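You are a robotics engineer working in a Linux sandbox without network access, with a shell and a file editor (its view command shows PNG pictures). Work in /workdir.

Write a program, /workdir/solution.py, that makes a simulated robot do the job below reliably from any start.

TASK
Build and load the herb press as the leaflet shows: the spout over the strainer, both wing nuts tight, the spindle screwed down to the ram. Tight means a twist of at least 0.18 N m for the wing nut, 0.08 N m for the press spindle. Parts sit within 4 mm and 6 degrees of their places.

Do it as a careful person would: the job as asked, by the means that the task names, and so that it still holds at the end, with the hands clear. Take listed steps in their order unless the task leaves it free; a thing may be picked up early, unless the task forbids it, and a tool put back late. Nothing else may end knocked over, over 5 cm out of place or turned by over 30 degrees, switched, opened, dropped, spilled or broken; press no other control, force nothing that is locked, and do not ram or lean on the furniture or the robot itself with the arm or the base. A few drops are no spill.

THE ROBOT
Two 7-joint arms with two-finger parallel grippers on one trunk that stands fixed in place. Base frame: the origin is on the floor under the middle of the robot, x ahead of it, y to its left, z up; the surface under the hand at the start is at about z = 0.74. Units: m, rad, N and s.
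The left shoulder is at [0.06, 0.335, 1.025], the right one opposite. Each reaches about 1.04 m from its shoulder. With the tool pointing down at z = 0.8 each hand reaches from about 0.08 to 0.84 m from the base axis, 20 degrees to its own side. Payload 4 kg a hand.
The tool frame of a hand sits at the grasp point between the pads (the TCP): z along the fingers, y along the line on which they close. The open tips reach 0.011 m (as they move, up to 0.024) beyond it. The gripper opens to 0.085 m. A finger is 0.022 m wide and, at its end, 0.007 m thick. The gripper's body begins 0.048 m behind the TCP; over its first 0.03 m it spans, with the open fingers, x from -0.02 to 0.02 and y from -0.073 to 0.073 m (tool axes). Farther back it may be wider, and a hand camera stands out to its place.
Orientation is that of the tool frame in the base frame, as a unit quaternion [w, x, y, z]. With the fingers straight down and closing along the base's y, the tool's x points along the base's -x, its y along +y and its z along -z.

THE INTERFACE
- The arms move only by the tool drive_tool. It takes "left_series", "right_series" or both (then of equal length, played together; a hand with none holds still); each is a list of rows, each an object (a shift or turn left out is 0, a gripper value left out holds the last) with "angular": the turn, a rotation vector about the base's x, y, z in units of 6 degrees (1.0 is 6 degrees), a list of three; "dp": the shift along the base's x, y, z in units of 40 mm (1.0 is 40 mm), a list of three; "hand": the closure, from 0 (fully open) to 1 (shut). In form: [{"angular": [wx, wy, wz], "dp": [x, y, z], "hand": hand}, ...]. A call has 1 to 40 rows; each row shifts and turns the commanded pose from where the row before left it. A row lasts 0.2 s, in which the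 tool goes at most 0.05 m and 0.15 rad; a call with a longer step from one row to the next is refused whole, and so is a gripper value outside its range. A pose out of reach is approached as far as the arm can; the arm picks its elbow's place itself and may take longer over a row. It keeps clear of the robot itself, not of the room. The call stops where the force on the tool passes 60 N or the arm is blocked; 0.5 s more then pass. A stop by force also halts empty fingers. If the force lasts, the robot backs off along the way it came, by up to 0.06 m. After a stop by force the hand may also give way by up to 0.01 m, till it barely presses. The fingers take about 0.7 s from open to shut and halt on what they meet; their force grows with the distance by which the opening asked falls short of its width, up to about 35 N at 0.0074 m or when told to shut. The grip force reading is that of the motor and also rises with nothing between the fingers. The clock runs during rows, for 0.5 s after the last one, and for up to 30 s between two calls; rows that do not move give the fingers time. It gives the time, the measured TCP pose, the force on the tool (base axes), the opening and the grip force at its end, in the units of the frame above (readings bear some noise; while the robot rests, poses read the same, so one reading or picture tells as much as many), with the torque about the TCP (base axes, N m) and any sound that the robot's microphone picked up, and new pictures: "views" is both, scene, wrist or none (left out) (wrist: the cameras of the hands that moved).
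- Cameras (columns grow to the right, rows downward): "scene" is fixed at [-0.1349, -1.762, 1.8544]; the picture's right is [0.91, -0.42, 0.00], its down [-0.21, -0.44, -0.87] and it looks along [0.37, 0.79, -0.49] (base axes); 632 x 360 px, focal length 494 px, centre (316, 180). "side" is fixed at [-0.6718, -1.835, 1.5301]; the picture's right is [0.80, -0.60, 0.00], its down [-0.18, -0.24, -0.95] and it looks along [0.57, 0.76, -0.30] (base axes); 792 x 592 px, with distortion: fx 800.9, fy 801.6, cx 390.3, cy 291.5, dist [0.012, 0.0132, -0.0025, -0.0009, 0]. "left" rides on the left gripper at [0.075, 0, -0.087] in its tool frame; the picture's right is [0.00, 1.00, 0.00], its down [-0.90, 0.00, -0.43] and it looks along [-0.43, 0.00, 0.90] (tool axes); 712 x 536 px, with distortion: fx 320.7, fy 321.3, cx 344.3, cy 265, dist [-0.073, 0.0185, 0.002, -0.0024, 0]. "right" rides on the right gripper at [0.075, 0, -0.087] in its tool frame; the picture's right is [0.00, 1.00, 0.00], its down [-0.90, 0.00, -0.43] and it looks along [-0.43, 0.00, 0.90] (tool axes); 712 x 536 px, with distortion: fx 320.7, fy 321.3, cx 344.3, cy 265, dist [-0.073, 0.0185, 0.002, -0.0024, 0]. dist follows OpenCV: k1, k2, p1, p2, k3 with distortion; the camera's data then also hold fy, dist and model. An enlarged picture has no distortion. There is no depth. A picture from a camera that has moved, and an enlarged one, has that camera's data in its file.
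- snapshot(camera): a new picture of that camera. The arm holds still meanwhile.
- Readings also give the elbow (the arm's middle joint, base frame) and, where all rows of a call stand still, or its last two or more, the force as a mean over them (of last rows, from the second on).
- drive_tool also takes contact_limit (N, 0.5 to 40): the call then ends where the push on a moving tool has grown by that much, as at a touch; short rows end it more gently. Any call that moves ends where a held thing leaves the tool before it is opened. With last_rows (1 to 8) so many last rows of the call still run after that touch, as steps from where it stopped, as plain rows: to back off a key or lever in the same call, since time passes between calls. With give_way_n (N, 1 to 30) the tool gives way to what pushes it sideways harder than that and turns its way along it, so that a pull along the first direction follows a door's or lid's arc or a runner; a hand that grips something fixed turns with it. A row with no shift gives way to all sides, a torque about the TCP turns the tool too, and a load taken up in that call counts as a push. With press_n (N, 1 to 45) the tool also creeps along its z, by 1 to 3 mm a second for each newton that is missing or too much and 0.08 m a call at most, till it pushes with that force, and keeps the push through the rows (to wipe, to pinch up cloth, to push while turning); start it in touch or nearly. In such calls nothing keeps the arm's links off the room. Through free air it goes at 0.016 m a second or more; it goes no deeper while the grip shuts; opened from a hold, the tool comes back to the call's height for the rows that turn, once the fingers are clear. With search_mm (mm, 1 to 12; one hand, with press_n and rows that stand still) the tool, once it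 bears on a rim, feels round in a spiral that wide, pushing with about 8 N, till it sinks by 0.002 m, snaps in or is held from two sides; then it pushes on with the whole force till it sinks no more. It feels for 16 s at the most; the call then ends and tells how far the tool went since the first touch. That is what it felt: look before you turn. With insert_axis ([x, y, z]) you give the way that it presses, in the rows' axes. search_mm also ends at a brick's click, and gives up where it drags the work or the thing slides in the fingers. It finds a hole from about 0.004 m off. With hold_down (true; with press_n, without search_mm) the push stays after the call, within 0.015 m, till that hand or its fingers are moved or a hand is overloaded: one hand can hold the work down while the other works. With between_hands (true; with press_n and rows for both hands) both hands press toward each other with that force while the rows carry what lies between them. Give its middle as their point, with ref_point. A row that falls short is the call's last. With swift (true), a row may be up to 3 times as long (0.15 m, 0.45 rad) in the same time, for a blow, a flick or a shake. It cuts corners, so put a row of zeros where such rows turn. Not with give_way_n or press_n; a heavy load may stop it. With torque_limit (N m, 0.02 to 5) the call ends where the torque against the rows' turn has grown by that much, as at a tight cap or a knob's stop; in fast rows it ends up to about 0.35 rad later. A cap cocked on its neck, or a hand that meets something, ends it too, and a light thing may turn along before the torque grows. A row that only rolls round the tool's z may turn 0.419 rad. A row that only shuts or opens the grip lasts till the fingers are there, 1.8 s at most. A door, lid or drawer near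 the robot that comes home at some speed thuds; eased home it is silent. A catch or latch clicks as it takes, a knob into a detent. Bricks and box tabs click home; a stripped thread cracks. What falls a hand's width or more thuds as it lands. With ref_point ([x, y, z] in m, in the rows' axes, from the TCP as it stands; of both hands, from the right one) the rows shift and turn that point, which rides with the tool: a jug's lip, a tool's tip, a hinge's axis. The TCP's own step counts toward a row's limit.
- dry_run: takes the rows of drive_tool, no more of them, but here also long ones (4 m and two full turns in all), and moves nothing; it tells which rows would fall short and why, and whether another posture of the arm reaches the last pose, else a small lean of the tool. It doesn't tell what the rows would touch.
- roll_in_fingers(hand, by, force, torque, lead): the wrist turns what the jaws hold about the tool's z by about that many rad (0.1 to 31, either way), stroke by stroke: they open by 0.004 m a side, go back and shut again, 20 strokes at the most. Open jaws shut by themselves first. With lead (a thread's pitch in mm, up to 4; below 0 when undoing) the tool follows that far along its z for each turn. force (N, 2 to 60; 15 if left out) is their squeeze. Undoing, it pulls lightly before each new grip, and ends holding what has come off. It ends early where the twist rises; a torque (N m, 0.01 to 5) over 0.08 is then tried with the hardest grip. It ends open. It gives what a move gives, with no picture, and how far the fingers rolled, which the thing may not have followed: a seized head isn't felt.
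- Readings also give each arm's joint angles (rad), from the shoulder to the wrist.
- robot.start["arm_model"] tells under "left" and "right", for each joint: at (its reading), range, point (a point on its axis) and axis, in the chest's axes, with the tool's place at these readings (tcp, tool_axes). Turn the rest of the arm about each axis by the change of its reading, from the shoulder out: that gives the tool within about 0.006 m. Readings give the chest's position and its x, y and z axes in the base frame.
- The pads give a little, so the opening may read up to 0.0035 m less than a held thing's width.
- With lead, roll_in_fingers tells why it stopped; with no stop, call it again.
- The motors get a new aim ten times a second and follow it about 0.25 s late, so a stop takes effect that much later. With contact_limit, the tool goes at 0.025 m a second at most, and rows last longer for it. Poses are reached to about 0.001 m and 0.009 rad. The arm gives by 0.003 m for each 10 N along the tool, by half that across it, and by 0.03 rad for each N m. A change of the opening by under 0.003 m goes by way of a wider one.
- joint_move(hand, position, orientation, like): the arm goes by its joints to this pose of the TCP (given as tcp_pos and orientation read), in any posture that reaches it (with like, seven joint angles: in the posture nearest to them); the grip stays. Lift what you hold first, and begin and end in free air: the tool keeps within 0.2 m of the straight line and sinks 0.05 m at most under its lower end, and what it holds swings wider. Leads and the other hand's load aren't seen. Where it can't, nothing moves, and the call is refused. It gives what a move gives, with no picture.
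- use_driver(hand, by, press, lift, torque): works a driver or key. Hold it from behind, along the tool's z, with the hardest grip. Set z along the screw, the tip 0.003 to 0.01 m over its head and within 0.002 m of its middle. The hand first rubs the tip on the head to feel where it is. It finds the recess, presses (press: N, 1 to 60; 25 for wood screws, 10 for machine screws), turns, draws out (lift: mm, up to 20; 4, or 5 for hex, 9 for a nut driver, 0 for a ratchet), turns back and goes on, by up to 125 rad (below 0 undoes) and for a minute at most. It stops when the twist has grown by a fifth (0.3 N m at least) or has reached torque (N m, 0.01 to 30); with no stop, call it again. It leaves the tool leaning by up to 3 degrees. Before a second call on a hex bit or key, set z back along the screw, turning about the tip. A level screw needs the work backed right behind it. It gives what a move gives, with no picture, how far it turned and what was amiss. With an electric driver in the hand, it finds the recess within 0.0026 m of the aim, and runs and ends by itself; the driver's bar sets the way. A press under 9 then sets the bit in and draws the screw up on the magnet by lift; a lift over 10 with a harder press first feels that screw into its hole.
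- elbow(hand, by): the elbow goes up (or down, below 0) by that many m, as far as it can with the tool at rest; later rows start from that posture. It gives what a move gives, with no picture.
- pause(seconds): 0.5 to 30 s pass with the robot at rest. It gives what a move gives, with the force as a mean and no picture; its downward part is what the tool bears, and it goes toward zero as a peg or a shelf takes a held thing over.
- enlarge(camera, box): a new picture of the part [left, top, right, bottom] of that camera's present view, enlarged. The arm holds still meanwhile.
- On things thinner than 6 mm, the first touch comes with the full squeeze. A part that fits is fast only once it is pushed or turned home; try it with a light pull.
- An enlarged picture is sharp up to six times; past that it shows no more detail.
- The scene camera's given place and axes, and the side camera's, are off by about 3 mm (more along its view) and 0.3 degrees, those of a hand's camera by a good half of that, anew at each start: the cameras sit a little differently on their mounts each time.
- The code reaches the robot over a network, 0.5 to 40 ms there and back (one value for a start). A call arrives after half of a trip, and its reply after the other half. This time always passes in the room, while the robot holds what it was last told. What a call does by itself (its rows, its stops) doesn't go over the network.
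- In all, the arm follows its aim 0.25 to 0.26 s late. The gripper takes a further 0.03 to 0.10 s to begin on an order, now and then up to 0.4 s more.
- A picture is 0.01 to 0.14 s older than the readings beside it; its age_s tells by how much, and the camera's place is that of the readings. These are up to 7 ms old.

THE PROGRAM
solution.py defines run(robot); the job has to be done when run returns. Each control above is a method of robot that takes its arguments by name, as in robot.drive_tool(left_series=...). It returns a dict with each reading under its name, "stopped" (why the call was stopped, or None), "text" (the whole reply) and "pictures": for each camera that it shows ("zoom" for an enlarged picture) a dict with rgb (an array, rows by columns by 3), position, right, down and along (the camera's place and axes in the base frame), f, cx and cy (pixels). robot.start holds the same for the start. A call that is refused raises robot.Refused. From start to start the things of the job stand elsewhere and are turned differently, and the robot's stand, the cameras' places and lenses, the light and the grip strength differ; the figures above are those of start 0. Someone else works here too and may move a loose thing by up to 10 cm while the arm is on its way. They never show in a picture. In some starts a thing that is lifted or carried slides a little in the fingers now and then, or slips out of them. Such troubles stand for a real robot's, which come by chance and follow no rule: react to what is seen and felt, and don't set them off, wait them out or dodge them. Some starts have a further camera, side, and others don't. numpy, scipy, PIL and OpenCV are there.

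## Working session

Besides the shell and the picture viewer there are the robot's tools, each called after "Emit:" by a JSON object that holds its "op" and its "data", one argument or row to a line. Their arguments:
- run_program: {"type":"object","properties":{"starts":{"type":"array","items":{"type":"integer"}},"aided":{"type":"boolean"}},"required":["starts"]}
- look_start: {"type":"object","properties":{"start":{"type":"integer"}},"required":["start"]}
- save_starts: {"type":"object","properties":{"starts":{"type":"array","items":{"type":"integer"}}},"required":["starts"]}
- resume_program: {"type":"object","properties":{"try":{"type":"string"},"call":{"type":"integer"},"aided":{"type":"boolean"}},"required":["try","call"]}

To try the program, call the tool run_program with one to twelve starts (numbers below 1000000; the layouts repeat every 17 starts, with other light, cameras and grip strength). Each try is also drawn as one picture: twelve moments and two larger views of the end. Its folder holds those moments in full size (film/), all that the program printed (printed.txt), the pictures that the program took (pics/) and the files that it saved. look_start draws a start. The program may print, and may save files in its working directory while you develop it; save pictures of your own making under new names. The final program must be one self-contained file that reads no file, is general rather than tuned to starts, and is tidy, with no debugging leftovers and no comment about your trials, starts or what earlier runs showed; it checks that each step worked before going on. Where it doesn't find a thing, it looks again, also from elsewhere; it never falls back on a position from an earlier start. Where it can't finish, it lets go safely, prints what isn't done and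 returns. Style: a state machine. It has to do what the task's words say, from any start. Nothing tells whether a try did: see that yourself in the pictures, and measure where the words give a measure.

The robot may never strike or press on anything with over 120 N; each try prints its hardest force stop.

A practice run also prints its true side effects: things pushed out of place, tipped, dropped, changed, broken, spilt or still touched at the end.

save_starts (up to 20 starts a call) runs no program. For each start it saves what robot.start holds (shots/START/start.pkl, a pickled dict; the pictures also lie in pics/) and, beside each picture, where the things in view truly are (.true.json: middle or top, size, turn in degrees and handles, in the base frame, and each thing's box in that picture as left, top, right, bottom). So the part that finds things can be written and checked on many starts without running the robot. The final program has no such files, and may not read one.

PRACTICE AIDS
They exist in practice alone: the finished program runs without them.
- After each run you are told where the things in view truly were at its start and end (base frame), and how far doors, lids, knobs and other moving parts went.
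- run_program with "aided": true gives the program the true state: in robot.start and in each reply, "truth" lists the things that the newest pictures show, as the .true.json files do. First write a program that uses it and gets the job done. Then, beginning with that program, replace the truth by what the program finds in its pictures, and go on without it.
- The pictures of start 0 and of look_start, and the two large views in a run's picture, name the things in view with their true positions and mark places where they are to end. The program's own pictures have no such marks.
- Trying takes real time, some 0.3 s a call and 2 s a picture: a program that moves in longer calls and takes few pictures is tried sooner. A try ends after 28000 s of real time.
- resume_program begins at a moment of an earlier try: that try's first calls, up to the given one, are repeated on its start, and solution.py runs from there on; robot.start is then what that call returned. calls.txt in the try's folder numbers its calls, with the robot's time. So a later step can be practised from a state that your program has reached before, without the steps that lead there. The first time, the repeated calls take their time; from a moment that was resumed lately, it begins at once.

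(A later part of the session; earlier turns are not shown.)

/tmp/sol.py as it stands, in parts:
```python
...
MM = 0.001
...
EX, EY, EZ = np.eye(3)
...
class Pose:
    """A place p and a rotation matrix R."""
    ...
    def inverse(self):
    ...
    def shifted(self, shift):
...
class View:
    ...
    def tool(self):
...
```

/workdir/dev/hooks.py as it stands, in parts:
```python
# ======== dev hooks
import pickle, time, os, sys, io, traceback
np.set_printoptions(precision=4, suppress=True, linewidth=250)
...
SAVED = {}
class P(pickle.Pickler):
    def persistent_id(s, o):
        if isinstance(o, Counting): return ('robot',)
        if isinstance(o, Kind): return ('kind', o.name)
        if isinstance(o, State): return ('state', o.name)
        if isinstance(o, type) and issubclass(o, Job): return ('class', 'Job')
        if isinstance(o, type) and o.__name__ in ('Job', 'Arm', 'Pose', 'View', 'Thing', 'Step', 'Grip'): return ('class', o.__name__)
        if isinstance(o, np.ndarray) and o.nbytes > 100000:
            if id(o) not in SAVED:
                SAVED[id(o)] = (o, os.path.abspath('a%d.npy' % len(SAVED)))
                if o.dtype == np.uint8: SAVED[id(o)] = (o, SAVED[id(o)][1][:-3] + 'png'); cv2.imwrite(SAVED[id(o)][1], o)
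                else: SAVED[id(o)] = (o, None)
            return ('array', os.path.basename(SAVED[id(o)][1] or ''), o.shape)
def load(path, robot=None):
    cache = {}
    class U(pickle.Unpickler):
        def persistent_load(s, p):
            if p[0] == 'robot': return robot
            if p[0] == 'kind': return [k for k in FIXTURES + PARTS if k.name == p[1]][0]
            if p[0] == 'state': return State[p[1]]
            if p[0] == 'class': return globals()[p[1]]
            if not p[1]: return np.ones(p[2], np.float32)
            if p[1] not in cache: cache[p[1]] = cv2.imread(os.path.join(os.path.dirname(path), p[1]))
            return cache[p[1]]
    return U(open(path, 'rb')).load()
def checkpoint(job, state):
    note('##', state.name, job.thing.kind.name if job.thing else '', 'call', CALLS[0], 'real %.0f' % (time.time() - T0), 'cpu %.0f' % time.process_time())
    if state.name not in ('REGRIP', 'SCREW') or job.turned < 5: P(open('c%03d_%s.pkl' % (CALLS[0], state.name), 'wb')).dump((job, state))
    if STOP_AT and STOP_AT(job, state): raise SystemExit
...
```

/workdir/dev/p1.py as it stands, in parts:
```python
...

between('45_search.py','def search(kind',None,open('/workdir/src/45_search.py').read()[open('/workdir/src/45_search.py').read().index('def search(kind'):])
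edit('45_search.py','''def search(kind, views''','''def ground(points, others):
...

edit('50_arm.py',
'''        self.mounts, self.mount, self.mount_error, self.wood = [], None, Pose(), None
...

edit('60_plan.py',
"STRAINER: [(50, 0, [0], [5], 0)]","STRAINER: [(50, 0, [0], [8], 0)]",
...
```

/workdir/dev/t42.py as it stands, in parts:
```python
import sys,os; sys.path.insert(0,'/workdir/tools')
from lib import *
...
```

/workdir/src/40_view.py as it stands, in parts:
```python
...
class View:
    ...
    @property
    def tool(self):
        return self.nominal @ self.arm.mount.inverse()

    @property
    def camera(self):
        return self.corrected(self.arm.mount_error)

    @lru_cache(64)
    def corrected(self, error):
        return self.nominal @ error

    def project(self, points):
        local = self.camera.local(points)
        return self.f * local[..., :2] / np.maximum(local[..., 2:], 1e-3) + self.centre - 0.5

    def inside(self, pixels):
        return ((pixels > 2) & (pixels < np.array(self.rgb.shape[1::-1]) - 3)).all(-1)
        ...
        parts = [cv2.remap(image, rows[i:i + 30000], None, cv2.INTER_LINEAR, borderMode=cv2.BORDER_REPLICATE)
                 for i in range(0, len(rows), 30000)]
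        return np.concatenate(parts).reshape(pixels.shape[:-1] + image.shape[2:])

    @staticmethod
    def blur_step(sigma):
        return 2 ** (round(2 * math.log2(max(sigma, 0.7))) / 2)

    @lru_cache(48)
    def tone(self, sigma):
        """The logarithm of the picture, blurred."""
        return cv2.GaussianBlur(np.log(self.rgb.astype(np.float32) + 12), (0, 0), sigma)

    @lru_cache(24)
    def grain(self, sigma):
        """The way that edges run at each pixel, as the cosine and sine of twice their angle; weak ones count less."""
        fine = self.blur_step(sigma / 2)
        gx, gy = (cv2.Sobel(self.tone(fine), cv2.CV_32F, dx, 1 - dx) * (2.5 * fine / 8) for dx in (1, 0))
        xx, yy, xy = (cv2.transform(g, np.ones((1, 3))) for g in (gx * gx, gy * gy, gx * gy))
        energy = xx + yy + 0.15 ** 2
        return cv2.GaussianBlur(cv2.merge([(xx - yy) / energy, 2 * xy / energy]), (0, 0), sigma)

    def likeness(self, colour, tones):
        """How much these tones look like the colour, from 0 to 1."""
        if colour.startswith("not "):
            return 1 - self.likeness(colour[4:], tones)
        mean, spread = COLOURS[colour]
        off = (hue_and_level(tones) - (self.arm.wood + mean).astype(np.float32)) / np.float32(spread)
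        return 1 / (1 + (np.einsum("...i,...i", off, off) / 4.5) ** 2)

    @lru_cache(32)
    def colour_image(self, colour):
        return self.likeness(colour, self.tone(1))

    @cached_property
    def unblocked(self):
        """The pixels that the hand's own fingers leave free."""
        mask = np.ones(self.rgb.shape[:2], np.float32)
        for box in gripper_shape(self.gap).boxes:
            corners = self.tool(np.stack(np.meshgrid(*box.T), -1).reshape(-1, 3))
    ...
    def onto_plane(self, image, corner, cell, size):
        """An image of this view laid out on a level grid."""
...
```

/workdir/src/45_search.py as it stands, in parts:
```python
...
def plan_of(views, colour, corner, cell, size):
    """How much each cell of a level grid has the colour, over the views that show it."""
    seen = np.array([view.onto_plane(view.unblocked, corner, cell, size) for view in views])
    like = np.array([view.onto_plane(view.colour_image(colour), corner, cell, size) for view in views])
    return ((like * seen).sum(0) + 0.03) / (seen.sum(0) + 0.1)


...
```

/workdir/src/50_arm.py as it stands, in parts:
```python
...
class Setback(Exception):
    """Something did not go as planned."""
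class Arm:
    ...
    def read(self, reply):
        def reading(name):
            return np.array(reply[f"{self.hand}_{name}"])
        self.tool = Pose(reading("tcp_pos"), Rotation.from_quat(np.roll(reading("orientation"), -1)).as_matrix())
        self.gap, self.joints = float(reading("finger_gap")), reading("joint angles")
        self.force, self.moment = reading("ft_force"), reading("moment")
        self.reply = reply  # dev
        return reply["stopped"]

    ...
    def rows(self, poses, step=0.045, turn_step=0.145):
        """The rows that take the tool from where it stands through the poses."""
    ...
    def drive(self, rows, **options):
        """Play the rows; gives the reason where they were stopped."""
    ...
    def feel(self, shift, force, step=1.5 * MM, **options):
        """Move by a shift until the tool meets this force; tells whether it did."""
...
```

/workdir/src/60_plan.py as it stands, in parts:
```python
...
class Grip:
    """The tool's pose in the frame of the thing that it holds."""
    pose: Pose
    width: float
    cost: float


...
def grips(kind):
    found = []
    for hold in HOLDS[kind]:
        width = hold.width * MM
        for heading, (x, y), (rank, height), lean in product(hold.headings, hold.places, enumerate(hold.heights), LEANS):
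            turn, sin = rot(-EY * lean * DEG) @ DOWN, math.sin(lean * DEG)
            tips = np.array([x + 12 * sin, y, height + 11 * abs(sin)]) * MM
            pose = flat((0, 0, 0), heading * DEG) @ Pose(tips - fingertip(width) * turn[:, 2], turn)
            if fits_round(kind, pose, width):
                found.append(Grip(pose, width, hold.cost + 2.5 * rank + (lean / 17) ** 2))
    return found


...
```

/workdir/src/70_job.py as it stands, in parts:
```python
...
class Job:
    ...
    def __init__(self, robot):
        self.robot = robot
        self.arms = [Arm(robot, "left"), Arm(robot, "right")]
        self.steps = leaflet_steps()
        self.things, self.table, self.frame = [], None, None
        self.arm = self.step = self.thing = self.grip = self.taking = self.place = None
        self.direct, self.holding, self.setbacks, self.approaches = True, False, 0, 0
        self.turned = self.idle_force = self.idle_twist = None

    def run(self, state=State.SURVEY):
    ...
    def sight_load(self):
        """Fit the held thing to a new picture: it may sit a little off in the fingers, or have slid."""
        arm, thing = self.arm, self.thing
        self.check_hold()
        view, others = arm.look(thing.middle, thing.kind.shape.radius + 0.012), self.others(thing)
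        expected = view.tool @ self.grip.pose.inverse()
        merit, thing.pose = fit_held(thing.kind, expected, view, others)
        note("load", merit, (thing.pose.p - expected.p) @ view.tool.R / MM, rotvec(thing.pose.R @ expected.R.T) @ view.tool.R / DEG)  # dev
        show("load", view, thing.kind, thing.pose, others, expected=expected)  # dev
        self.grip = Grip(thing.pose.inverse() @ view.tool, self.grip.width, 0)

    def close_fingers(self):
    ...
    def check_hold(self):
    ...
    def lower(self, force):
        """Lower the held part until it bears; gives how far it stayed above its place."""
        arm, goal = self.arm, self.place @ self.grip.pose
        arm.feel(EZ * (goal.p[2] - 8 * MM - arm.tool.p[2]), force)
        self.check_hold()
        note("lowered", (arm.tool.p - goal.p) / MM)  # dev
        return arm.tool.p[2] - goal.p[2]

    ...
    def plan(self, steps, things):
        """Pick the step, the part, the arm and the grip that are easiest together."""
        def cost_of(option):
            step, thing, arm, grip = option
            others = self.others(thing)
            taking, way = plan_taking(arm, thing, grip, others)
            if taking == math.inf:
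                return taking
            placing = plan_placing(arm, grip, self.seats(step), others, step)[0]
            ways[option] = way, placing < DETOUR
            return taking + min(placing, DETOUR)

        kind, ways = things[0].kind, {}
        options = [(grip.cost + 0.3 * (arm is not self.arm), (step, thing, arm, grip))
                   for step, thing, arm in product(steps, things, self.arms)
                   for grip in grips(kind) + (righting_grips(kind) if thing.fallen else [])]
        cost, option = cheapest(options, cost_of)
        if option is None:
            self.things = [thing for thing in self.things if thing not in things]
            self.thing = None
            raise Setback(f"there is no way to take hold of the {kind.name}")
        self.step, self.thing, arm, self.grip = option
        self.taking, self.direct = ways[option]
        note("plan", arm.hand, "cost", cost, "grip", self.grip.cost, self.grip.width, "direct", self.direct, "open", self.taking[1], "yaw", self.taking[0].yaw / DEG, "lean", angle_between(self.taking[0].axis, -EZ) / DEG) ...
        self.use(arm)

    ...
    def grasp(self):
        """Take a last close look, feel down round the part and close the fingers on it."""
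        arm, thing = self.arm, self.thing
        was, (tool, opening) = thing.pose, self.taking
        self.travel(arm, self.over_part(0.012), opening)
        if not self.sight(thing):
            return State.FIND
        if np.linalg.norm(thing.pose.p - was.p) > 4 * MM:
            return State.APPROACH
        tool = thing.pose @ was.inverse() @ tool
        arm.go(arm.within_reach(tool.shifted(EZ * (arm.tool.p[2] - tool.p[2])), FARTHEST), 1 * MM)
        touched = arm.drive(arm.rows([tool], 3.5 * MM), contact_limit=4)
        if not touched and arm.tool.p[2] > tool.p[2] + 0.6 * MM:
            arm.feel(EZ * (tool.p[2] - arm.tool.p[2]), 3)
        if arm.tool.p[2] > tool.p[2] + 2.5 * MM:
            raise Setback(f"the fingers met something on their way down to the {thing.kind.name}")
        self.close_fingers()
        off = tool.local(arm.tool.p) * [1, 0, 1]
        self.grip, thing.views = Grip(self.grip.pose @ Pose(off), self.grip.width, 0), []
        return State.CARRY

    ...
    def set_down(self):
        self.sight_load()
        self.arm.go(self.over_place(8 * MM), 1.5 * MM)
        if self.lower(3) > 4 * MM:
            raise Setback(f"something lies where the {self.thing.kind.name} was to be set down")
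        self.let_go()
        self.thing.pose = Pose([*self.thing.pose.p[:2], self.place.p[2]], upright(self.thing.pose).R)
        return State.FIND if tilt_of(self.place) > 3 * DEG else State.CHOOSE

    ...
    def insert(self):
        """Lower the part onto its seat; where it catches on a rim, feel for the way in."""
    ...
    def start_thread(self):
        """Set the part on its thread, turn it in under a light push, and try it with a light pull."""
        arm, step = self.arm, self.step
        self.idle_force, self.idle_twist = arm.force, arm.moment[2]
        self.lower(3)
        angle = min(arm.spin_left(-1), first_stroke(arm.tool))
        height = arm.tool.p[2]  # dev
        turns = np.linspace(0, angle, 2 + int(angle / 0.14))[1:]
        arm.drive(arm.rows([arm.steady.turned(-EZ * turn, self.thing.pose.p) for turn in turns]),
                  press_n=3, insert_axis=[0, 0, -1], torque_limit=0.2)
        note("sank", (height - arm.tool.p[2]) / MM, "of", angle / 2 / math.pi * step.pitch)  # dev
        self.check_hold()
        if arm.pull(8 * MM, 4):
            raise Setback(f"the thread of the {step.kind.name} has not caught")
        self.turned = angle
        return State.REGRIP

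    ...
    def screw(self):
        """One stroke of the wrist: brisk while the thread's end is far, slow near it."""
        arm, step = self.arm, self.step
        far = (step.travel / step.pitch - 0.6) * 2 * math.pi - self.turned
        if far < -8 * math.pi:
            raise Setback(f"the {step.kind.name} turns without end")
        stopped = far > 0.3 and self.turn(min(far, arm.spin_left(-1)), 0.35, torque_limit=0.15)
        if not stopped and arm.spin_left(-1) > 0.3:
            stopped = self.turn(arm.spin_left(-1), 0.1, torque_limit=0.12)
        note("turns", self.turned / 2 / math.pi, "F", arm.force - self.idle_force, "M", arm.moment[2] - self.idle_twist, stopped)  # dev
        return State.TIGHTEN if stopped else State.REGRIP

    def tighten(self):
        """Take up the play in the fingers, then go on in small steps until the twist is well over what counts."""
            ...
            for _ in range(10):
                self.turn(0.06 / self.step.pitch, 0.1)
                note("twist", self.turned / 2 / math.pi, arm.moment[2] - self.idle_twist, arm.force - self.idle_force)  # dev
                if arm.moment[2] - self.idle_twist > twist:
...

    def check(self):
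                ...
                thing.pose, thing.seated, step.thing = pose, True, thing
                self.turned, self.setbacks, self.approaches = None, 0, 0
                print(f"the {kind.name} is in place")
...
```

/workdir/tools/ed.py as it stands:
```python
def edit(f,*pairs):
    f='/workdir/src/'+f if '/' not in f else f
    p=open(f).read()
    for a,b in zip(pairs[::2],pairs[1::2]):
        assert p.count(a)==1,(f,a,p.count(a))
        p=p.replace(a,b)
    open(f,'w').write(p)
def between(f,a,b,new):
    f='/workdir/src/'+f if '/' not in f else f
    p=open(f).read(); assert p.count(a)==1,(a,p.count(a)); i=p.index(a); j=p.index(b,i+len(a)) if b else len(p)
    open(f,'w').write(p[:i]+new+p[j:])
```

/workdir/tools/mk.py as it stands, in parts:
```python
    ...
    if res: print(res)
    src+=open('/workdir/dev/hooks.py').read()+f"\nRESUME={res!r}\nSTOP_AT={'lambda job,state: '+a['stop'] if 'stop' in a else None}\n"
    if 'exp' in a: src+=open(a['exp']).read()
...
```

```bash
cd /workdir; grep -E '^      \. (8[2-7]|10[0-5]|12[0-3]) ' runs/033_start27/log.txt | sed 's/ q \[.*\]//' | cut -c1-230; grep -h -B4 -A3 -E '^lowered \[[^ ]* [^ ]* (1[4-9]|3[0-9])\.' runs/03[03]*/log.txt | grep -v '^      [.t]' | cut -c1-100 | head -60; python tools/sheet.py 033_start27 'v0[89]*disc.jpg,v10*disc.jpg' 3 500
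```

```text
      . 82 194 l 7  [0.3298 0.3420 0.7913] yaw 135 gap 64.6 F [0.50 -0.10 0.40] M [0.00 0.00 0.00]
      . 84 196 l 5 {'contact_limit': 4} [0.3298 0.3423 0.7749] yaw 135 gap 64.6 F [0.10 -0.30 0.00] M [0.01 0.02 -0.03]
      . 85 198 l 1  [0.3294 0.3412 0.7791] yaw 135 gap 42.4 F [-1.10 -1.80 10.60] M [-0.01 -0.09 0.05]
      . 86 200 l 1  [0.3291 0.3411 0.7799] yaw 135 gap 65.2 F [-0.70 -0.10 -0.30] M [0.01 0.01 0.01]
      . 87 201 l 5  [0.3282 0.3414 0.8362] yaw 135 gap 65.2 F [0.60 0.60 0.30] M [0.00 0.01 -0.02]
      . 101 249 l 3  [0.3298 0.3430 0.7922] yaw 136 gap 65.3 F [-0.50 0.20 0.50] M [0.02 -0.01 -0.01]
      . 102 250 l 5 {'contact_limit': 4} [0.3304 0.3432 0.7756] yaw 136 gap 65.3 F [-0.80 -0.30 -0.10] M [-0.01 0.02 0.02]
      . 103 251 l 1 {'contact_limit': 3} [0.3303 0.3435 0.7744] yaw 136 gap 65.3 F [0.20 -0.30 -0.60] M [-0.01 0.02 -0.03]
      . 104 252 l 1  [0.3306 0.3431 0.7759] yaw 136 gap 49.4 F [0.20 0.50 5.40] M [-0.09 0.12 -0.03]
      . 105 254 l 18  [0.3295 0.3421 0.8136] yaw 136 gap 39.9 F [-0.10 0.50 0.20] M [-0.01 -0.03 -0.02] stopped in row 3 (left hand): the held thing left the tool; the commanded pose is now the measured one
      . 121 300 l 3  [0.3266 0.3398 0.7940] yaw 137 gap 65.3 F [-1.10 0.30 -0.50] M [-0.01 -0.02 -0.02]
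      . 122 301 l 6 {'contact_limit': 4} [0.3263 0.3399 0.7734] yaw 137 gap 65.3 F [0.20 0.30 0.00] M [0.04 0.02 0.05]
      . 123 302 l 1  [0.3263 0.3399 0.7735] yaw 137 gap 51.1 F [0.10 0.10 1.20] M [-0.02 0.01 0.00]
load 0.521 [-0.01 0.01 0.03] [-0.00 0.07 0.00]
## INSERT collar call 358 real 2827 cpu 622
lowered [0.23 -0.70 17.22]
searched [1.79 1.54 -1.21]
--
load 0.557 [0.03 -0.04 0.01] [-0.00 0.19 0.00]
## INSERT collar call 218 real 647 cpu 145
lowered [1.29 -0.33 15.15]
searched [0.51 0.42 -1.23]
--
## INSERT collar call 252 real 837 cpu 203
lowered [0.37 0.83 15.45]
searched [0.83 -0.28 -0.72]
--
load 0.485 [-2.95 -0.00 -1.37] [0.00 0.03 0.00]
## INSERT stave basket call 152 real 468 cpu 100
lowered [-0.25 -0.01 37.20]
searched [-1.92 -1.78 29.27]
>> insert: the stave basket does not go home
--
load 0.352 [0.03 -0.02 0.06] [-0.02 -0.09 -0.01]
## INSERT stave basket call 143 real 430 cpu 93
lowered [-0.23 -0.18 14.11]
searched [-0.07 0.15 0.65]
--
load 0.662 [-0.00 0.04 -0.01] [0.01 -0.14 0.00]
## INSERT beam call 174 real 547 cpu 113
lowered [0.92 1.64 31.63]
searched [0.09 -0.10 0.63]
--
load 0.531 [-0.07 0.03 0.10] [-0.00 0.26 -0.00]
## INSERT collar call 215 real 696 cpu 130
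lowered [0.36 -0.48 15.46]
searched [-0.70 0.42 -0.74]
5
```

View /workdir/view/sheet.png

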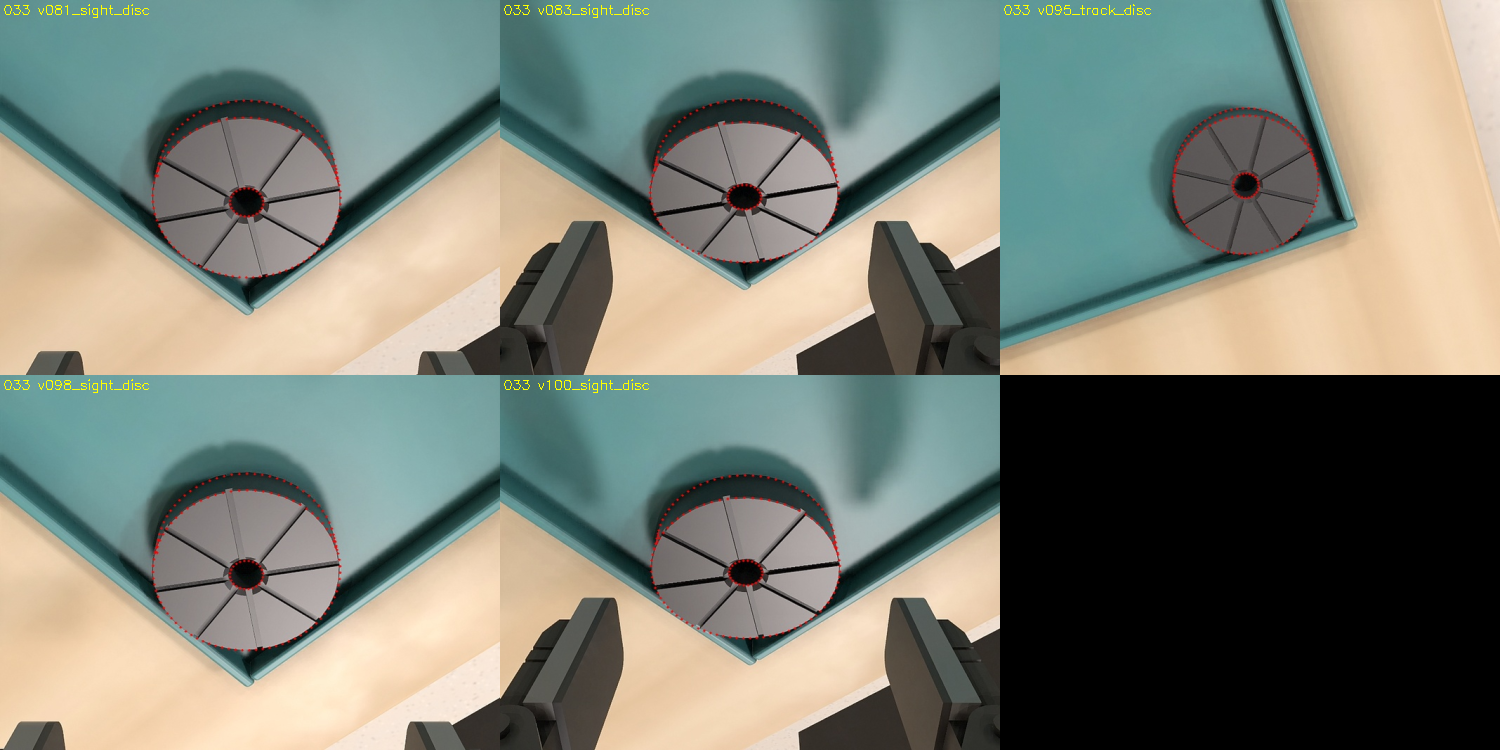

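```bash
cd /workdir; python - <<'E'
import sys; sys.path.insert(0,'/workdir/tools')
from ed import *
edit('60_plan.py','''    """The tool's pose in the frame of the thing that it holds."""
    pose: Pose
    width: float
    cost: float
''','''    """The tool's pose in the frame of the thing that it holds; a shallow grip feels whether it can go deeper."""
    pose: Pose
    width: float
    cost: float = 0
    deeper: float = 0
''','''hold.cost + 2.5 * rank + (lean / 17) ** 2))''','''hold.cost + 2.5 * rank + (lean / 17) ** 2, 1.5 * MM * bool(rank)))''')
edit('70_job.py',
'''self.grip = Grip(thing.pose.inverse() @ view.tool, self.grip.width, 0)''','''self.grip = Grip(thing.pose.inverse() @ view.tool, self.grip.width)''',
'''        touched = arm.drive(arm.rows([tool], 3.5 * MM), contact_limit=4)
        if not touched and arm.tool.p[2] > tool.p[2] + 0.6 * MM:
            arm.feel(EZ * (tool.p[2] - arm.tool.p[2]), 3)
''','''        self.grips_tried.append(self.grip)
        deepest = tool.shifted(-self.grip.deeper * EZ)
        touched = arm.drive(arm.rows([deepest], 3.5 * MM), contact_limit=4)
        if not touched and arm.tool.p[2] > deepest.p[2] + 0.6 * MM:
            arm.feel(EZ * (deepest.p[2] - arm.tool.p[2]), 3)
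''',
'''Grip(self.grip.pose @ Pose(off), self.grip.width, 0), []''','''Grip(self.grip.pose @ Pose(off), self.grip.width), []''',
'''        self.turned = self.idle_force = self.idle_twist = None
''','''        self.turned = self.idle_twist = None
        self.grips_tried = []
''',
'''        options = [(grip.cost + 0.3 * (arm is not self.arm), (step, thing, arm, grip))
''','''        options = [(grip.cost + 2 * self.grips_tried[:-1].count(grip) + 0.3 * (arm is not self.arm),
                    (step, thing, arm, grip))
''',
'''self.turned, self.setbacks, self.approaches = None, 0, 0''','''self.turned, self.setbacks, self.approaches, self.grips_tried = None, 0, 0, []''',
'''        arm.feel(EZ * (goal.p[2] - 8 * MM - arm.tool.p[2]), force)
        self.check_hold()
''','''        touched = arm.feel(EZ * (goal.p[2] - 14 * MM - arm.tool.p[2]), force)
        self.check_hold()
        if not touched:
            raise Setback(f"the {self.thing.kind.name} meets nothing where it should rest")
''',
'''        self.idle_force, self.idle_twist = arm.force, arm.moment[2]
        self.lower(3)''','''        self.lower(3)''',
'''        self.idle_force, self.idle_twist = arm.force, arm.moment[2]
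        self.close_fingers()''','''        self.idle_twist = arm.moment[2]
        self.close_fingers()''',
'''"F", arm.force - self.idle_force, "M"''','''"F", arm.force, "M"''',
''', arm.force - self.idle_force)  # dev''',''', arm.force)  # dev''')
edit('50_arm.py','''        self.force, self.moment = reading("ft_force"), reading("moment")
''','''        self.moment = reading("moment")
        self.force = reading("ft_force")  # dev
''')
E
grep -n "idle_force\|\.force" src/*.py | grep -v '# dev'
```

```text
(no output)
```

```bash
cd /workdir; python - <<'E'
import sys; sys.path.insert(0,'/workdir/tools')
from ed import *
edit('70_job.py','''        options = [(grip.cost + 2 * self.grips_tried[:-1].count(grip) + 0.3 * (arm is not self.arm),
''','''        options = [(grip.cost + 3 * (self.grips_tried.count(grip) // 2) + 0.3 * (arm is not self.arm),
''','''        """Pick the step, the part, the arm and the grip that are easiest together."""''','''        """Pick the step, the part, the arm and the grip that are easiest together; a grip that keeps failing less so."""''')
edit('70_job.py','''        """Pick the step, the part, the arm and the grip that are easiest together; a grip that keeps failing less so."""''','''        """Pick the step, part, arm and grip that are easiest together. A grip that keeps failing costs more."""''')
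E
python tools/mk.py
```

```text
2216 lines
```

Emit:
{"op": "run_program", "data": {
  "starts": [36,37,38,39,40,41,42,43]
}}

```text
start 36: the simulator could not run this start; take another

start 37: the simulator could not run this start; take another

start 38: the simulator could not run this start; take another

start 39: the program did not end by itself; ended at 53 s after 26 calls; force stops 0; side effects: none; picture: runs/034_start39/film.png
truly, at the start (base frame, m): press frame middle [0.577, 0.033, 0.833], turned 80.0 degrees; oil cup middle [0.594, 0.254, 0.76], turned 43.0 degrees; brass strainer middle [0.823, 0.03, 0.749], turned 20.0 degrees; drip pan middle [0.66, 0.381, 0.757], turned 78.0 degrees; drain disc middle [0.541, 0.363, 0.75], turned -86.0 degrees; herb bag middle [0.762, 0.14, 0.752], turned -5.0 degrees; stave basket middle [0.754, -0.148, 0.767], turned 118.0 degrees; press ram middle [0.493, -0.146, 0.761], turned -169.0 degrees; press beam middle [0.615, -0.472, 0.758], turned 132.0 degrees; brass collar middle [0.668, -0.122, 0.744], turned -54.0 degrees; brass collar middle [0.565, -0.277, 0.749], turned -46.0 degrees; wing nut middle [0.785, -0.03, 0.75], turned 6.0 degrees; wing nut middle [0.565, -0.137, 0.75], turned -116.0 degrees; press spindle middle [0.839, -0.209, 0.779], turned 91.0 degrees; cream parts tray middle [0.645, -0.315, 0.76], turned -90.0 degrees; teal parts tray middle [0.64, 0.315, 0.746], turned -86.0 degrees
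truly, at the end (base frame, m): press frame middle [0.577, 0.033, 0.833], turned 80.0 degrees; oil cup middle [0.594, 0.254, 0.76], turned 43.0 degrees; brass strainer middle [0.823, 0.03, 0.749], turned 20.0 degrees; drip pan middle [0.66, 0.381, 0.757], turned 78.0 degrees; drain disc middle [0.541, 0.363, 0.75], turned -86.0 degrees; herb bag middle [0.762, 0.14, 0.752], turned -5.0 degrees; stave basket middle [0.754, -0.148, 0.767], turned 118.0 degrees; press ram middle [0.493, -0.146, 0.761], turned -169.0 degrees; press beam middle [0.615, -0.472, 0.758], turned 132.0 degrees; brass collar middle [0.668, -0.122, 0.744], turned -54.0 degrees; brass collar middle [0.565, -0.277, 0.749], turned -46.0 degrees; wing nut middle [0.785, -0.03, 0.75], turned 6.0 degrees; wing nut middle [0.565, -0.137, 0.75], turned -116.0 degrees; press spindle middle [0.839, -0.209, 0.779], turned 91.0 degrees; teal parts tray middle [0.64, 0.315, 0.746], turned -86.0 degrees; cream parts tray middle [0.645, -0.315, 0.76], turned -90.0 degrees

start 40: the program ran to its end; ended at 1021 s after 391 calls; force stops 0; side effects: none; picture: runs/034_start40/film.png
truly, at the start (base frame, m): press frame middle [0.613, -0.053, 0.833], turned 83.0 degrees; oil cup middle [0.453, 0.002, 0.755], turned -173.0 degrees; brass strainer middle [0.607, 0.12, 0.749], turned -77.0 degrees; drip pan middle [0.563, 0.345, 0.757], turned -106.0 degrees; drain disc middle [0.506, 0.227, 0.75], turned 3.0 degrees; herb bag middle [0.604, 0.228, 0.757], turned -15.0 degrees; stave basket middle [0.647, -0.28, 0.772], turned 104.0 degrees; press ram middle [0.545, -0.261, 0.766], turned -141.0 degrees; press beam middle [0.577, -0.397, 0.767], turned 160.0 degrees; brass collar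 middle [0.546, -0.359, 0.749], turned 82.0 degrees; brass collar middle [0.667, -0.398, 0.749], turned -49.0 degrees; wing nut middle [0.553, -0.523, 0.75], turned -172.0 degrees; wing nut middle [0.464, -0.28, 0.755], turned -100.0 degrees; press spindle middle [0.403, -0.096, 0.779], turned -68.0 degrees; cream parts tray middle [0.545, -0.315, 0.76], turned -90.0 degrees; teal parts tray middle [0.544, 0.302, 0.746], turned -89.0 degrees
truly, at the end (base frame, m): press frame middle [0.613, -0.053, 0.833], turned 83.0 degrees; oil cup middle [0.668, -0.059, 0.767], turned -165.0 degrees; brass strainer middle [0.669, -0.059, 0.783], turned -114.0 degrees; drip pan middle [0.597, -0.051, 0.81], turned 83.0 degrees; drain disc middle [0.584, -0.05, 0.813], turned -64.0 degrees; herb bag middle [0.584, -0.049, 0.831], turned -21.0 degrees; stave basket middle [0.585, -0.051, 0.835], turned 97.0 degrees; press ram middle [0.584, -0.05, 0.865], turned -147.0 degrees; press beam middle [0.585, -0.049, 0.903], turned -97.0 degrees; brass collar middle [0.576, -0.129, 0.913], turned 74.0 degrees; brass collar middle [0.595, 0.03, 0.913], turned -41.0 degrees; wing nut middle [0.595, 0.03, 0.928], turned -1.0 degrees; wing nut middle [0.576, -0.129, 0.928], turned -3.0 degrees; press spindle middle [0.585, -0.049, 0.926], turned 142.0 degrees; cream parts tray middle [0.545, -0.315, 0.76], turned -90.0 degrees; teal parts tray middle [0.544, 0.302, 0.746], turned -89.0 degrees
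the oil cup is in place
the strainer is in place
the drip pan is in place
the drain disc is in place
the herb bag is in place
the stave basket is in place
the ram is in place
the beam is in place
the collar is in place
the collar is in place
the wing nut is in place
the wing nut is in place
the spindle is in place
The press is built and loaded.

start 41: the simulator could not run this start; take another

start 42: the simulator could not run this start; take another

start 43: the simulator could not run this start; take another
```

```bash
cd /workdir; ls runs | tail -6; ls runs/034_start39 | head -20; echo ---; cat runs/034_start39/printed.txt | tail; echo ---; tail -n 8 runs/034_start39/log.txt | cut -c1-200; echo ---; tail -n 4 runs/034_start39/calls.txt | cut -c1-200; echo ---; grep '^##' runs/034_start40/log.txt | sed -n '1,3p;$p'; grep '^##' runs/033_start35/log.txt | sed -n '1,3p;$p'; free -m; uptime; ps aux --sort=-rss | head -5 | cut -c1-150
```

```text
034_start38
034_start39
034_start40
034_start41
034_start42
034_start43
a0.png
a1.png
a2.png
a3.png
c000_SURVEY.pkl
calls.txt
film
film.png
log.txt
pics
printed.txt
solution.py
---
---
found beam 0.593 [0.6155 -0.4703 0.7485] 132 7
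found drain disc 0.7 [0.5413 0.3629 0.7437] 0 2
found spindle 0.48 [0.8379 -0.2077 0.7403] 1 1
found herb bag 0.54 [0.7614 0.1395 0.7394] 0 0
found strainer 0.54 [0.8227 0.0295 0.7404] 0 2
found oil cup 0.65 [0.5938 0.2549 0.7461] 0 1
found stave basket 0.283 [0.7540 -0.1494 0.7416] 0 1
found ram 0.501 [0.4929 -0.1461 0.7408] 0 1
---
23 48.1 s drive_tool
24 48.1 s enlarge
25 52.9 s drive_tool
26 52.9 s enlarge
---
## SURVEY  call 0 real 0 cpu 1
## CHOOSE  call 26 real 156 cpu 39
## APPROACH oil cup call 26 real 158 cpu 40
## FINISH spindle call 390 real 3519 cpu 375
## SURVEY  call 0 real 0 cpu 1
## CHOOSE  call 26 real 122 cpu 37
## APPROACH oil cup call 27 real 148 cpu 38
## FINISH spindle call 440 real 1395 cpu 160
               total        used        free      shared  buff/cache   available
Mem:            3987         282        3796          13          64        3704
Swap:              0           0           0
 07:59:12 up 12:57,  0 users,  load average: 0.02, 0.02, 1.50
USER       PID %CPU %MEM    VSZ   RSS TTY      STAT START   TIME COMMAND
root         1  0.4  0.3  69724 14468 ?        S<Ll Dec21   3:23 /process_api --firecracker-init --addr 0.0.0.0:2024 --max-ws-buffer-size 32768 --bloc
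agent    13047  0.0  0.1   7112  4232 ?        R    07:59   0:00 ps aux --sort=-rss
agent    13049  0.0  0.0   7696  3416 ?        S    07:59   0:00 cut -c1-150
```

```bash
cd /workdir; python - <<'E'
import sys; sys.path.insert(0,'/workdir/tools')
from ed import *
edit('40_view.py','''    @lru_cache(48)
    def tone''','''    @lru_cache(16)
    def tone''','''    @lru_cache(24)
    def grain''','''    @lru_cache(14)
    def grain''','''    @lru_cache(32)
    def colour_image''','''    @lru_cache(14)
    def colour_image''','''    @lru_cache(64)
    def corrected''','''    @lru_cache(16)
    def corrected''')
edit('45_search.py','''    seen = np.array([view.onto_plane(view.unblocked, corner, cell, size) for view in views])
    like = np.array([view.onto_plane(view.colour_image(colour), corner, cell, size) for view in views])
    return ((like * seen).sum(0) + 0.03) / (seen.sum(0) + 0.1)
''','''    like, sight = 0.03, 0.1
    for view in views:
        seen = view.onto_plane(view.unblocked, corner, cell, size)
        like, sight = like + seen * view.onto_plane(view.colour_image(colour), corner, cell, size), sight + seen
    return like / sight
''')
E
python dev/t47.py 034_start40
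```

```text
import rss 79 peak 79 cpu 1 tone 0 grain 0 col 0
14 views
load rss 100 peak 121 cpu 1 tone 0 grain 0 col 0
frame rss 286 peak 294 cpu 4 tone 15 grain 21 col 16
stock rss 316 peak 334 cpu 34 tone 282 grain 241 col 338
17 17 0.000271590919688059
grips rss 317 peak 334 cpu 34 tone 282 grain 241 col 338
spots rss 322 peak 334 cpu 35 tone 290 grain 241 col 346
fallen rss 322 peak 334 cpu 58 tone 292 grain 249 col 346
righting rss 322 peak 334 cpu 60 tone 292 grain 249 col 346
```

```bash
cd /workdir; python - <<'E'
import sys; sys.path.insert(0,'/workdir/tools')
from ed import *
between('/workdir/dev/hooks.py','''            if id(o) not in SAVED:''','''def load(path''','''            if o.dtype != np.uint8: return ('array', '', o.shape)
            key = zlib.crc32(np.ascontiguousarray(o))
            if key not in SAVED:
                SAVED[key] = 'a%d.png' % len(SAVED); cv2.imwrite(SAVED[key], o)
            return ('array', SAVED[key], o.shape)
''')
edit('/workdir/dev/hooks.py','import pickle, time, os, sys, io, traceback','import pickle, time, os, sys, io, traceback, zlib, resource',
"""'cpu %.0f' % time.process_time())""","""'cpu %.0f' % time.process_time(), 'MB', resource.getrusage(0).ru_maxrss // 1024)""")
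E
python tools/mk.py
```

```text
2218 lines
```

Emit:
{"op": "run_program", "data": {
  "starts": [53,54,55,56,58]
}}

```text
start 53: the program ran to its end; ended at 907 s after 439 calls; force stops 0; side effects: none; picture: runs/035_start53/film.png
truly, at the start (base frame, m): press frame middle [0.566, 0.053, 0.833], turned 143.0 degrees; oil cup middle [0.349, -0.002, 0.755], turned 174.0 degrees; brass strainer middle [0.36, 0.161, 0.749], turned -47.0 degrees; drip pan middle [0.489, 0.303, 0.757], turned -53.0 degrees; drain disc middle [0.415, 0.531, 0.745], turned -105.0 degrees; herb bag middle [0.388, 0.435, 0.757], turned -17.0 degrees; stave basket middle [0.366, -0.085, 0.767], turned 147.0 degrees; press ram middle [0.582, -0.203, 0.766], turned -121.0 degrees; press beam middle [0.459, -0.432, 0.75], turned -176.0 degrees; brass collar middle [0.37, 0.055, 0.744], turned -12.0 degrees; brass collar middle [0.688, -0.123, 0.744], turned -124.0 degrees; wing nut middle [0.423, -0.239, 0.755], turned 159.0 degrees; wing nut middle [0.31, -0.259, 0.75], turned 85.0 degrees; press spindle middle [0.47, -0.324, 0.784], turned 88.0 degrees; cream parts tray middle [0.495, -0.265, 0.76], turned -90.0 degrees; teal parts tray middle [0.494, 0.346, 0.746], turned -88.0 degrees
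truly, at the end (base frame, m): press frame middle [0.566, 0.053, 0.833], turned 143.0 degrees; oil cup middle [0.598, 0.096, 0.767], turned 136.0 degrees; brass strainer middle [0.598, 0.095, 0.783], turned -24.0 degrees; drip pan middle [0.559, 0.039, 0.81], turned 135.0 degrees; drain disc middle [0.55, 0.029, 0.813], turned -86.0 degrees; herb bag middle [0.549, 0.028, 0.831], turned 2.0 degrees; stave basket middle [0.55, 0.028, 0.835], turned 109.0 degrees; press ram middle [0.55, 0.028, 0.865], turned -128.0 degrees; press beam middle [0.549, 0.031, 0.903], turned 143.0 degrees; brass collar middle [0.484, 0.078, 0.913], turned -19.0 degrees; brass collar middle [0.613, -0.018, 0.913], turned -128.0 degrees; wing nut middle [0.485, 0.078, 0.928], turned -170.0 degrees; wing nut middle [0.613, -0.018, 0.928], turned -80.0 degrees; press spindle middle [0.549, 0.031, 0.926], turned -173.0 degrees; teal parts tray middle [0.494, 0.346, 0.746], turned -88.0 degrees; green face cloth middle [0.679, -0.475, 0.771]
the oil cup is in place
the strainer is in place
the drip pan is in place
the drain disc is in place
the herb bag is in place
the stave basket is in place
the ram is in place
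the beam is in place
the collar is in place
the collar is in place
the wing nut is in place
the wing nut is in place
the spindle is in place
The press is built and loaded.

start 54: the program ran to its end; ended at 910 s after 428 calls; force stops 0; side effects: none; picture: runs/035_start54/film.png
truly, at the start (base frame, m): press frame middle [0.638, -0.112, 0.833], turned 112.0 degrees; oil cup middle [0.441, 0.214, 0.76], turned 131.0 degrees; brass strainer middle [0.416, 0.036, 0.749], turned 149.0 degrees; drip pan middle [0.625, 0.273, 0.757], turned -118.0 degrees; drain disc middle [0.521, 0.145, 0.75], turned -81.0 degrees; herb bag middle [0.481, 0.303, 0.757], turned 35.0 degrees; stave basket middle [0.733, -0.383, 0.767], turned 6.0 degrees; press ram middle [0.635, -0.381, 0.766], turned -119.0 degrees; press beam middle [0.514, -0.603, 0.757], turned -42.0 degrees; brass collar middle [0.387, -0.149, 0.744], turned 75.0 degrees; brass collar middle [0.456, -0.073, 0.744], turned 9.0 degrees; wing nut middle [0.394, -0.46, 0.756], turned -3.0 degrees; wing nut middle [0.47, -0.352, 0.755], turned 92.0 degrees; press spindle middle [0.444, -0.248, 0.779], turned -133.0 degrees; teal parts tray middle [0.544, 0.224, 0.746], turned -90.0 degrees; cream parts tray middle [0.522, -0.433, 0.76], turned -88.0 degrees
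truly, at the end (base frame, m): press frame middle [0.638, -0.112, 0.833], turned 112.0 degrees; oil cup middle [0.69, -0.092, 0.767], turned 171.0 degrees; brass strainer middle [0.69, -0.093, 0.783], turned 158.0 degrees; drip pan middle [0.625, -0.117, 0.81], turned 109.0 degrees; drain disc middle [0.614, -0.121, 0.813], turned -41.0 degrees; herb bag middle [0.613, -0.12, 0.831], turned 149.0 degrees; stave basket middle [0.613, -0.121, 0.835], turned 24.0 degrees; press ram middle [0.613, -0.121, 0.865], turned -112.0 degrees; press beam middle [0.612, -0.122, 0.903], turned -68.0 degrees; brass collar middle [0.643, -0.197, 0.913], turned 67.0 degrees; brass collar middle [0.582, -0.048, 0.913], turned 17.0 degrees; wing nut middle [0.583, -0.048, 0.928], turned 176.0 degrees; wing nut middle [0.642, -0.196, 0.928], turned 177.0 degrees; press spindle middle [0.612, -0.122, 0.926], turned 67.0 degrees; cream parts tray middle [0.522, -0.433, 0.76], turned -88.0 degrees; green face cloth middle [0.73, -0.625, 0.771]
the oil cup is in place
the strainer is in place
the drip pan is in place
the drain disc is in place
the herb bag is in place
the stave basket is in place
the ram is in place
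the beam is in place
the collar is in place
the collar is in place
the wing nut is in place
the wing nut is in place
the spindle is in place
The press is built and loaded.

start 55: the program ran to its end; ended at 938 s after 478 calls; force stops 0; side effects: none; picture: runs/035_start55/film.png
truly, at the start (base frame, m): press frame middle [0.538, 0.025, 0.833], turned 87.0 degrees; oil cup middle [0.416, 0.294, 0.76], turned 175.0 degrees; brass strainer middle [0.37, -0.065, 0.749], turned -2.0 degrees; drip pan middle [0.608, 0.316, 0.758], turned 11.0 degrees; drain disc middle [0.406, 0.385, 0.75], turned -33.0 degrees; herb bag middle [0.389, 0.059, 0.752], turned 117.0 degrees; stave basket middle [0.687, -0.282, 0.767], turned 39.0 degrees; press ram middle [0.679, -0.166, 0.761], turned -117.0 degrees; press beam middle [0.476, -0.225, 0.76], turned 77.0 degrees; brass collar middle [0.492, -0.414, 0.749], turned 59.0 degrees; brass collar middle [0.378, -0.379, 0.749], turned -14.0 degrees; wing nut middle [0.363, -0.123, 0.75], turned 17.0 degrees; wing nut middle [0.525, -0.474, 0.75], turned 14.0 degrees; press spindle middle [0.571, -0.234, 0.784], turned 41.0 degrees; teal parts tray middle [0.496, 0.3, 0.746], turned -98.0 degrees; cream parts tray middle [0.495, -0.315, 0.76], turned -90.0 degrees
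truly, at the end (base frame, m): press frame middle [0.539, 0.025, 0.833], turned 87.0 degrees; oil cup middle [0.593, 0.021, 0.767], turned -144.0 degrees; brass strainer middle [0.593, 0.02, 0.783], turned -4.0 degrees; drip pan middle [0.523, 0.025, 0.81], turned 85.0 degrees; drain disc middle [0.51, 0.026, 0.813], turned -37.0 degrees; herb bag middle [0.509, 0.028, 0.831], turned 113.0 degrees; stave basket middle [0.509, 0.027, 0.835], turned -8.0 degrees; press ram middle [0.508, 0.028, 0.865], turned -121.0 degrees; press beam middle [0.511, 0.027, 0.903], turned 87.0 degrees; brass collar middle [0.516, 0.106, 0.913], turned 57.0 degrees; brass collar middle [0.506, -0.053, 0.913], turned -17.0 degrees; wing nut middle [0.506, -0.054, 0.928], turned 176.0 degrees; wing nut middle [0.515, 0.106, 0.928], turned -58.0 degrees; press spindle middle [0.511, 0.027, 0.926], turned 132.0 degrees; cream parts tray middle [0.495, -0.315, 0.76], turned -90.0 degrees; green face cloth middle [0.68, -0.525, 0.771]
the oil cup is in place
the strainer is in place
the drip pan is in place
the drain disc is in place
the herb bag is in place
the stave basket is in place
the ram is in place
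the beam is in place
the collar is in place
the collar is in place
start_thread: the thread of the wing nut has not caught
the wing nut is in place
the wing nut is in place
the spindle is in place
The press is built and loaded.

start 56: the program ran to its end; ended at 901 s after 431 calls; force stops 0; side effects: none; picture: runs/035_start56/film.png
truly, at the start (base frame, m): press frame middle [0.577, 0.033, 0.833], turned 80.0 degrees; oil cup middle [0.594, 0.254, 0.76], turned 43.0 degrees; brass strainer middle [0.823, 0.03, 0.749], turned 20.0 degrees; drip pan middle [0.66, 0.381, 0.757], turned 78.0 degrees; drain disc middle [0.541, 0.363, 0.75], turned -86.0 degrees; herb bag middle [0.762, 0.14, 0.752], turned -5.0 degrees; stave basket middle [0.754, -0.148, 0.767], turned 118.0 degrees; press ram middle [0.493, -0.146, 0.761], turned -169.0 degrees; press beam middle [0.615, -0.472, 0.758], turned 132.0 degrees; brass collar middle [0.668, -0.122, 0.744], turned -54.0 degrees; brass collar middle [0.565, -0.277, 0.749], turned -46.0 degrees; wing nut middle [0.785, -0.03, 0.75], turned 6.0 degrees; wing nut middle [0.565, -0.137, 0.75], turned -116.0 degrees; press spindle middle [0.839, -0.209, 0.779], turned 91.0 degrees; cream parts tray middle [0.645, -0.315, 0.76], turned -90.0 degrees; teal parts tray middle [0.64, 0.315, 0.746], turned -86.0 degrees
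truly, at the end (base frame, m): press frame middle [0.577, 0.033, 0.833], turned 80.0 degrees; oil cup middle [0.63, 0.024, 0.767], turned 75.0 degrees; brass strainer middle [0.63, 0.023, 0.783], turned 24.0 degrees; drip pan middle [0.562, 0.034, 0.81], turned 75.0 degrees; drain disc middle [0.55, 0.038, 0.813], turned -43.0 degrees; herb bag middle [0.55, 0.038, 0.831], turned -23.0 degrees; stave basket middle [0.549, 0.038, 0.835], turned 138.0 degrees; press ram middle [0.549, 0.039, 0.865], turned -165.0 degrees; press beam middle [0.549, 0.038, 0.903], turned -100.0 degrees; brass collar middle [0.535, -0.04, 0.913], turned -50.0 degrees; brass collar middle [0.563, 0.118, 0.913], turned -3.0 degrees; wing nut middle [0.563, 0.117, 0.928], turned 86.0 degrees; wing nut middle [0.535, -0.041, 0.928], turned 8.0 degrees; press spindle middle [0.549, 0.038, 0.926], turned -145.0 degrees; teal parts tray middle [0.64, 0.315, 0.746], turned -86.0 degrees; cream parts tray middle [0.645, -0.315, 0.76], turned -90.0 degrees
the oil cup is in place
the strainer is in place
the drip pan is in place
the drain disc is in place
the herb bag is in place
the stave basket is in place
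the ram is in place
the beam is in place
the collar is in place
the collar is in place
the wing nut is in place
the wing nut is in place
the spindle is in place
The press is built and loaded.

start 58: the program ran to its end; ended at 942 s after 456 calls; force stops 0; side effects: none; picture: runs/035_start58/film.png
truly, at the start (base frame, m): press frame middle [0.627, -0.011, 0.833], turned -94.0 degrees; oil cup middle [0.571, 0.404, 0.76], turned 138.0 degrees; brass strainer middle [0.637, 0.156, 0.749], turned 99.0 degrees; drip pan middle [0.679, 0.328, 0.757], turned 9.0 degrees; drain disc middle [0.458, 0.1, 0.745], turned -177.0 degrees; herb bag middle [0.816, 0.082, 0.752], turned 42.0 degrees; stave basket middle [0.439, -0.042, 0.767], turned -25.0 degrees; press ram middle [0.61, -0.28, 0.766], turned -90.0 degrees; press beam middle [0.586, -0.447, 0.761], turned 92.0 degrees; brass collar middle [0.414, -0.354, 0.744], turned 155.0 degrees; brass collar middle [0.431, -0.399, 0.744], turned 99.0 degrees; wing nut middle [0.77, -0.017, 0.75], turned -2.0 degrees; wing nut middle [0.54, -0.173, 0.75], turned -15.0 degrees; press spindle middle [0.705, -0.25, 0.784], turned -73.0 degrees; cream parts tray middle [0.595, -0.315, 0.76], turned -90.0 degrees; teal parts tray middle [0.579, 0.333, 0.746], turned -87.0 degrees
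truly, at the end (base frame, m): press frame middle [0.627, -0.011, 0.833], turned -94.0 degrees; oil cup middle [0.573, -0.008, 0.767], turned -166.0 degrees; brass strainer middle [0.573, -0.008, 0.783], turned 95.0 degrees; drip pan middle [0.642, -0.012, 0.81], turned -94.0 degrees; drain disc middle [0.655, -0.012, 0.813], turned 104.0 degrees; herb bag middle [0.655, -0.011, 0.831], turned -7.0 degrees; stave basket middle [0.655, -0.013, 0.835], turned -60.0 degrees; press ram middle [0.655, -0.013, 0.865], turned -138.0 degrees; press beam middle [0.655, -0.013, 0.903], turned 86.0 degrees; brass collar middle [0.65, -0.093, 0.913], turned -42.0 degrees; brass collar middle [0.659, 0.067, 0.913], turned -84.0 degrees; wing nut middle [0.66, 0.067, 0.928], turned 105.0 degrees; wing nut middle [0.65, -0.093, 0.928], turned -17.0 degrees; press spindle middle [0.655, -0.013, 0.926], turned -18.0 degrees; teal parts tray middle [0.579, 0.333, 0.746], turned -87.0 degrees; cream parts tray middle [0.595, -0.315, 0.76], turned -90.0 degrees
the oil cup is in place
the strainer is in place
the drip pan is in place
the drain disc is in place
the herb bag is in place
the stave basket is in place
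the ram is in place
the beam is in place
the collar is in place
the collar is in place
the wing nut is in place
the wing nut is in place
the spindle is in place
The press is built and loaded.
```

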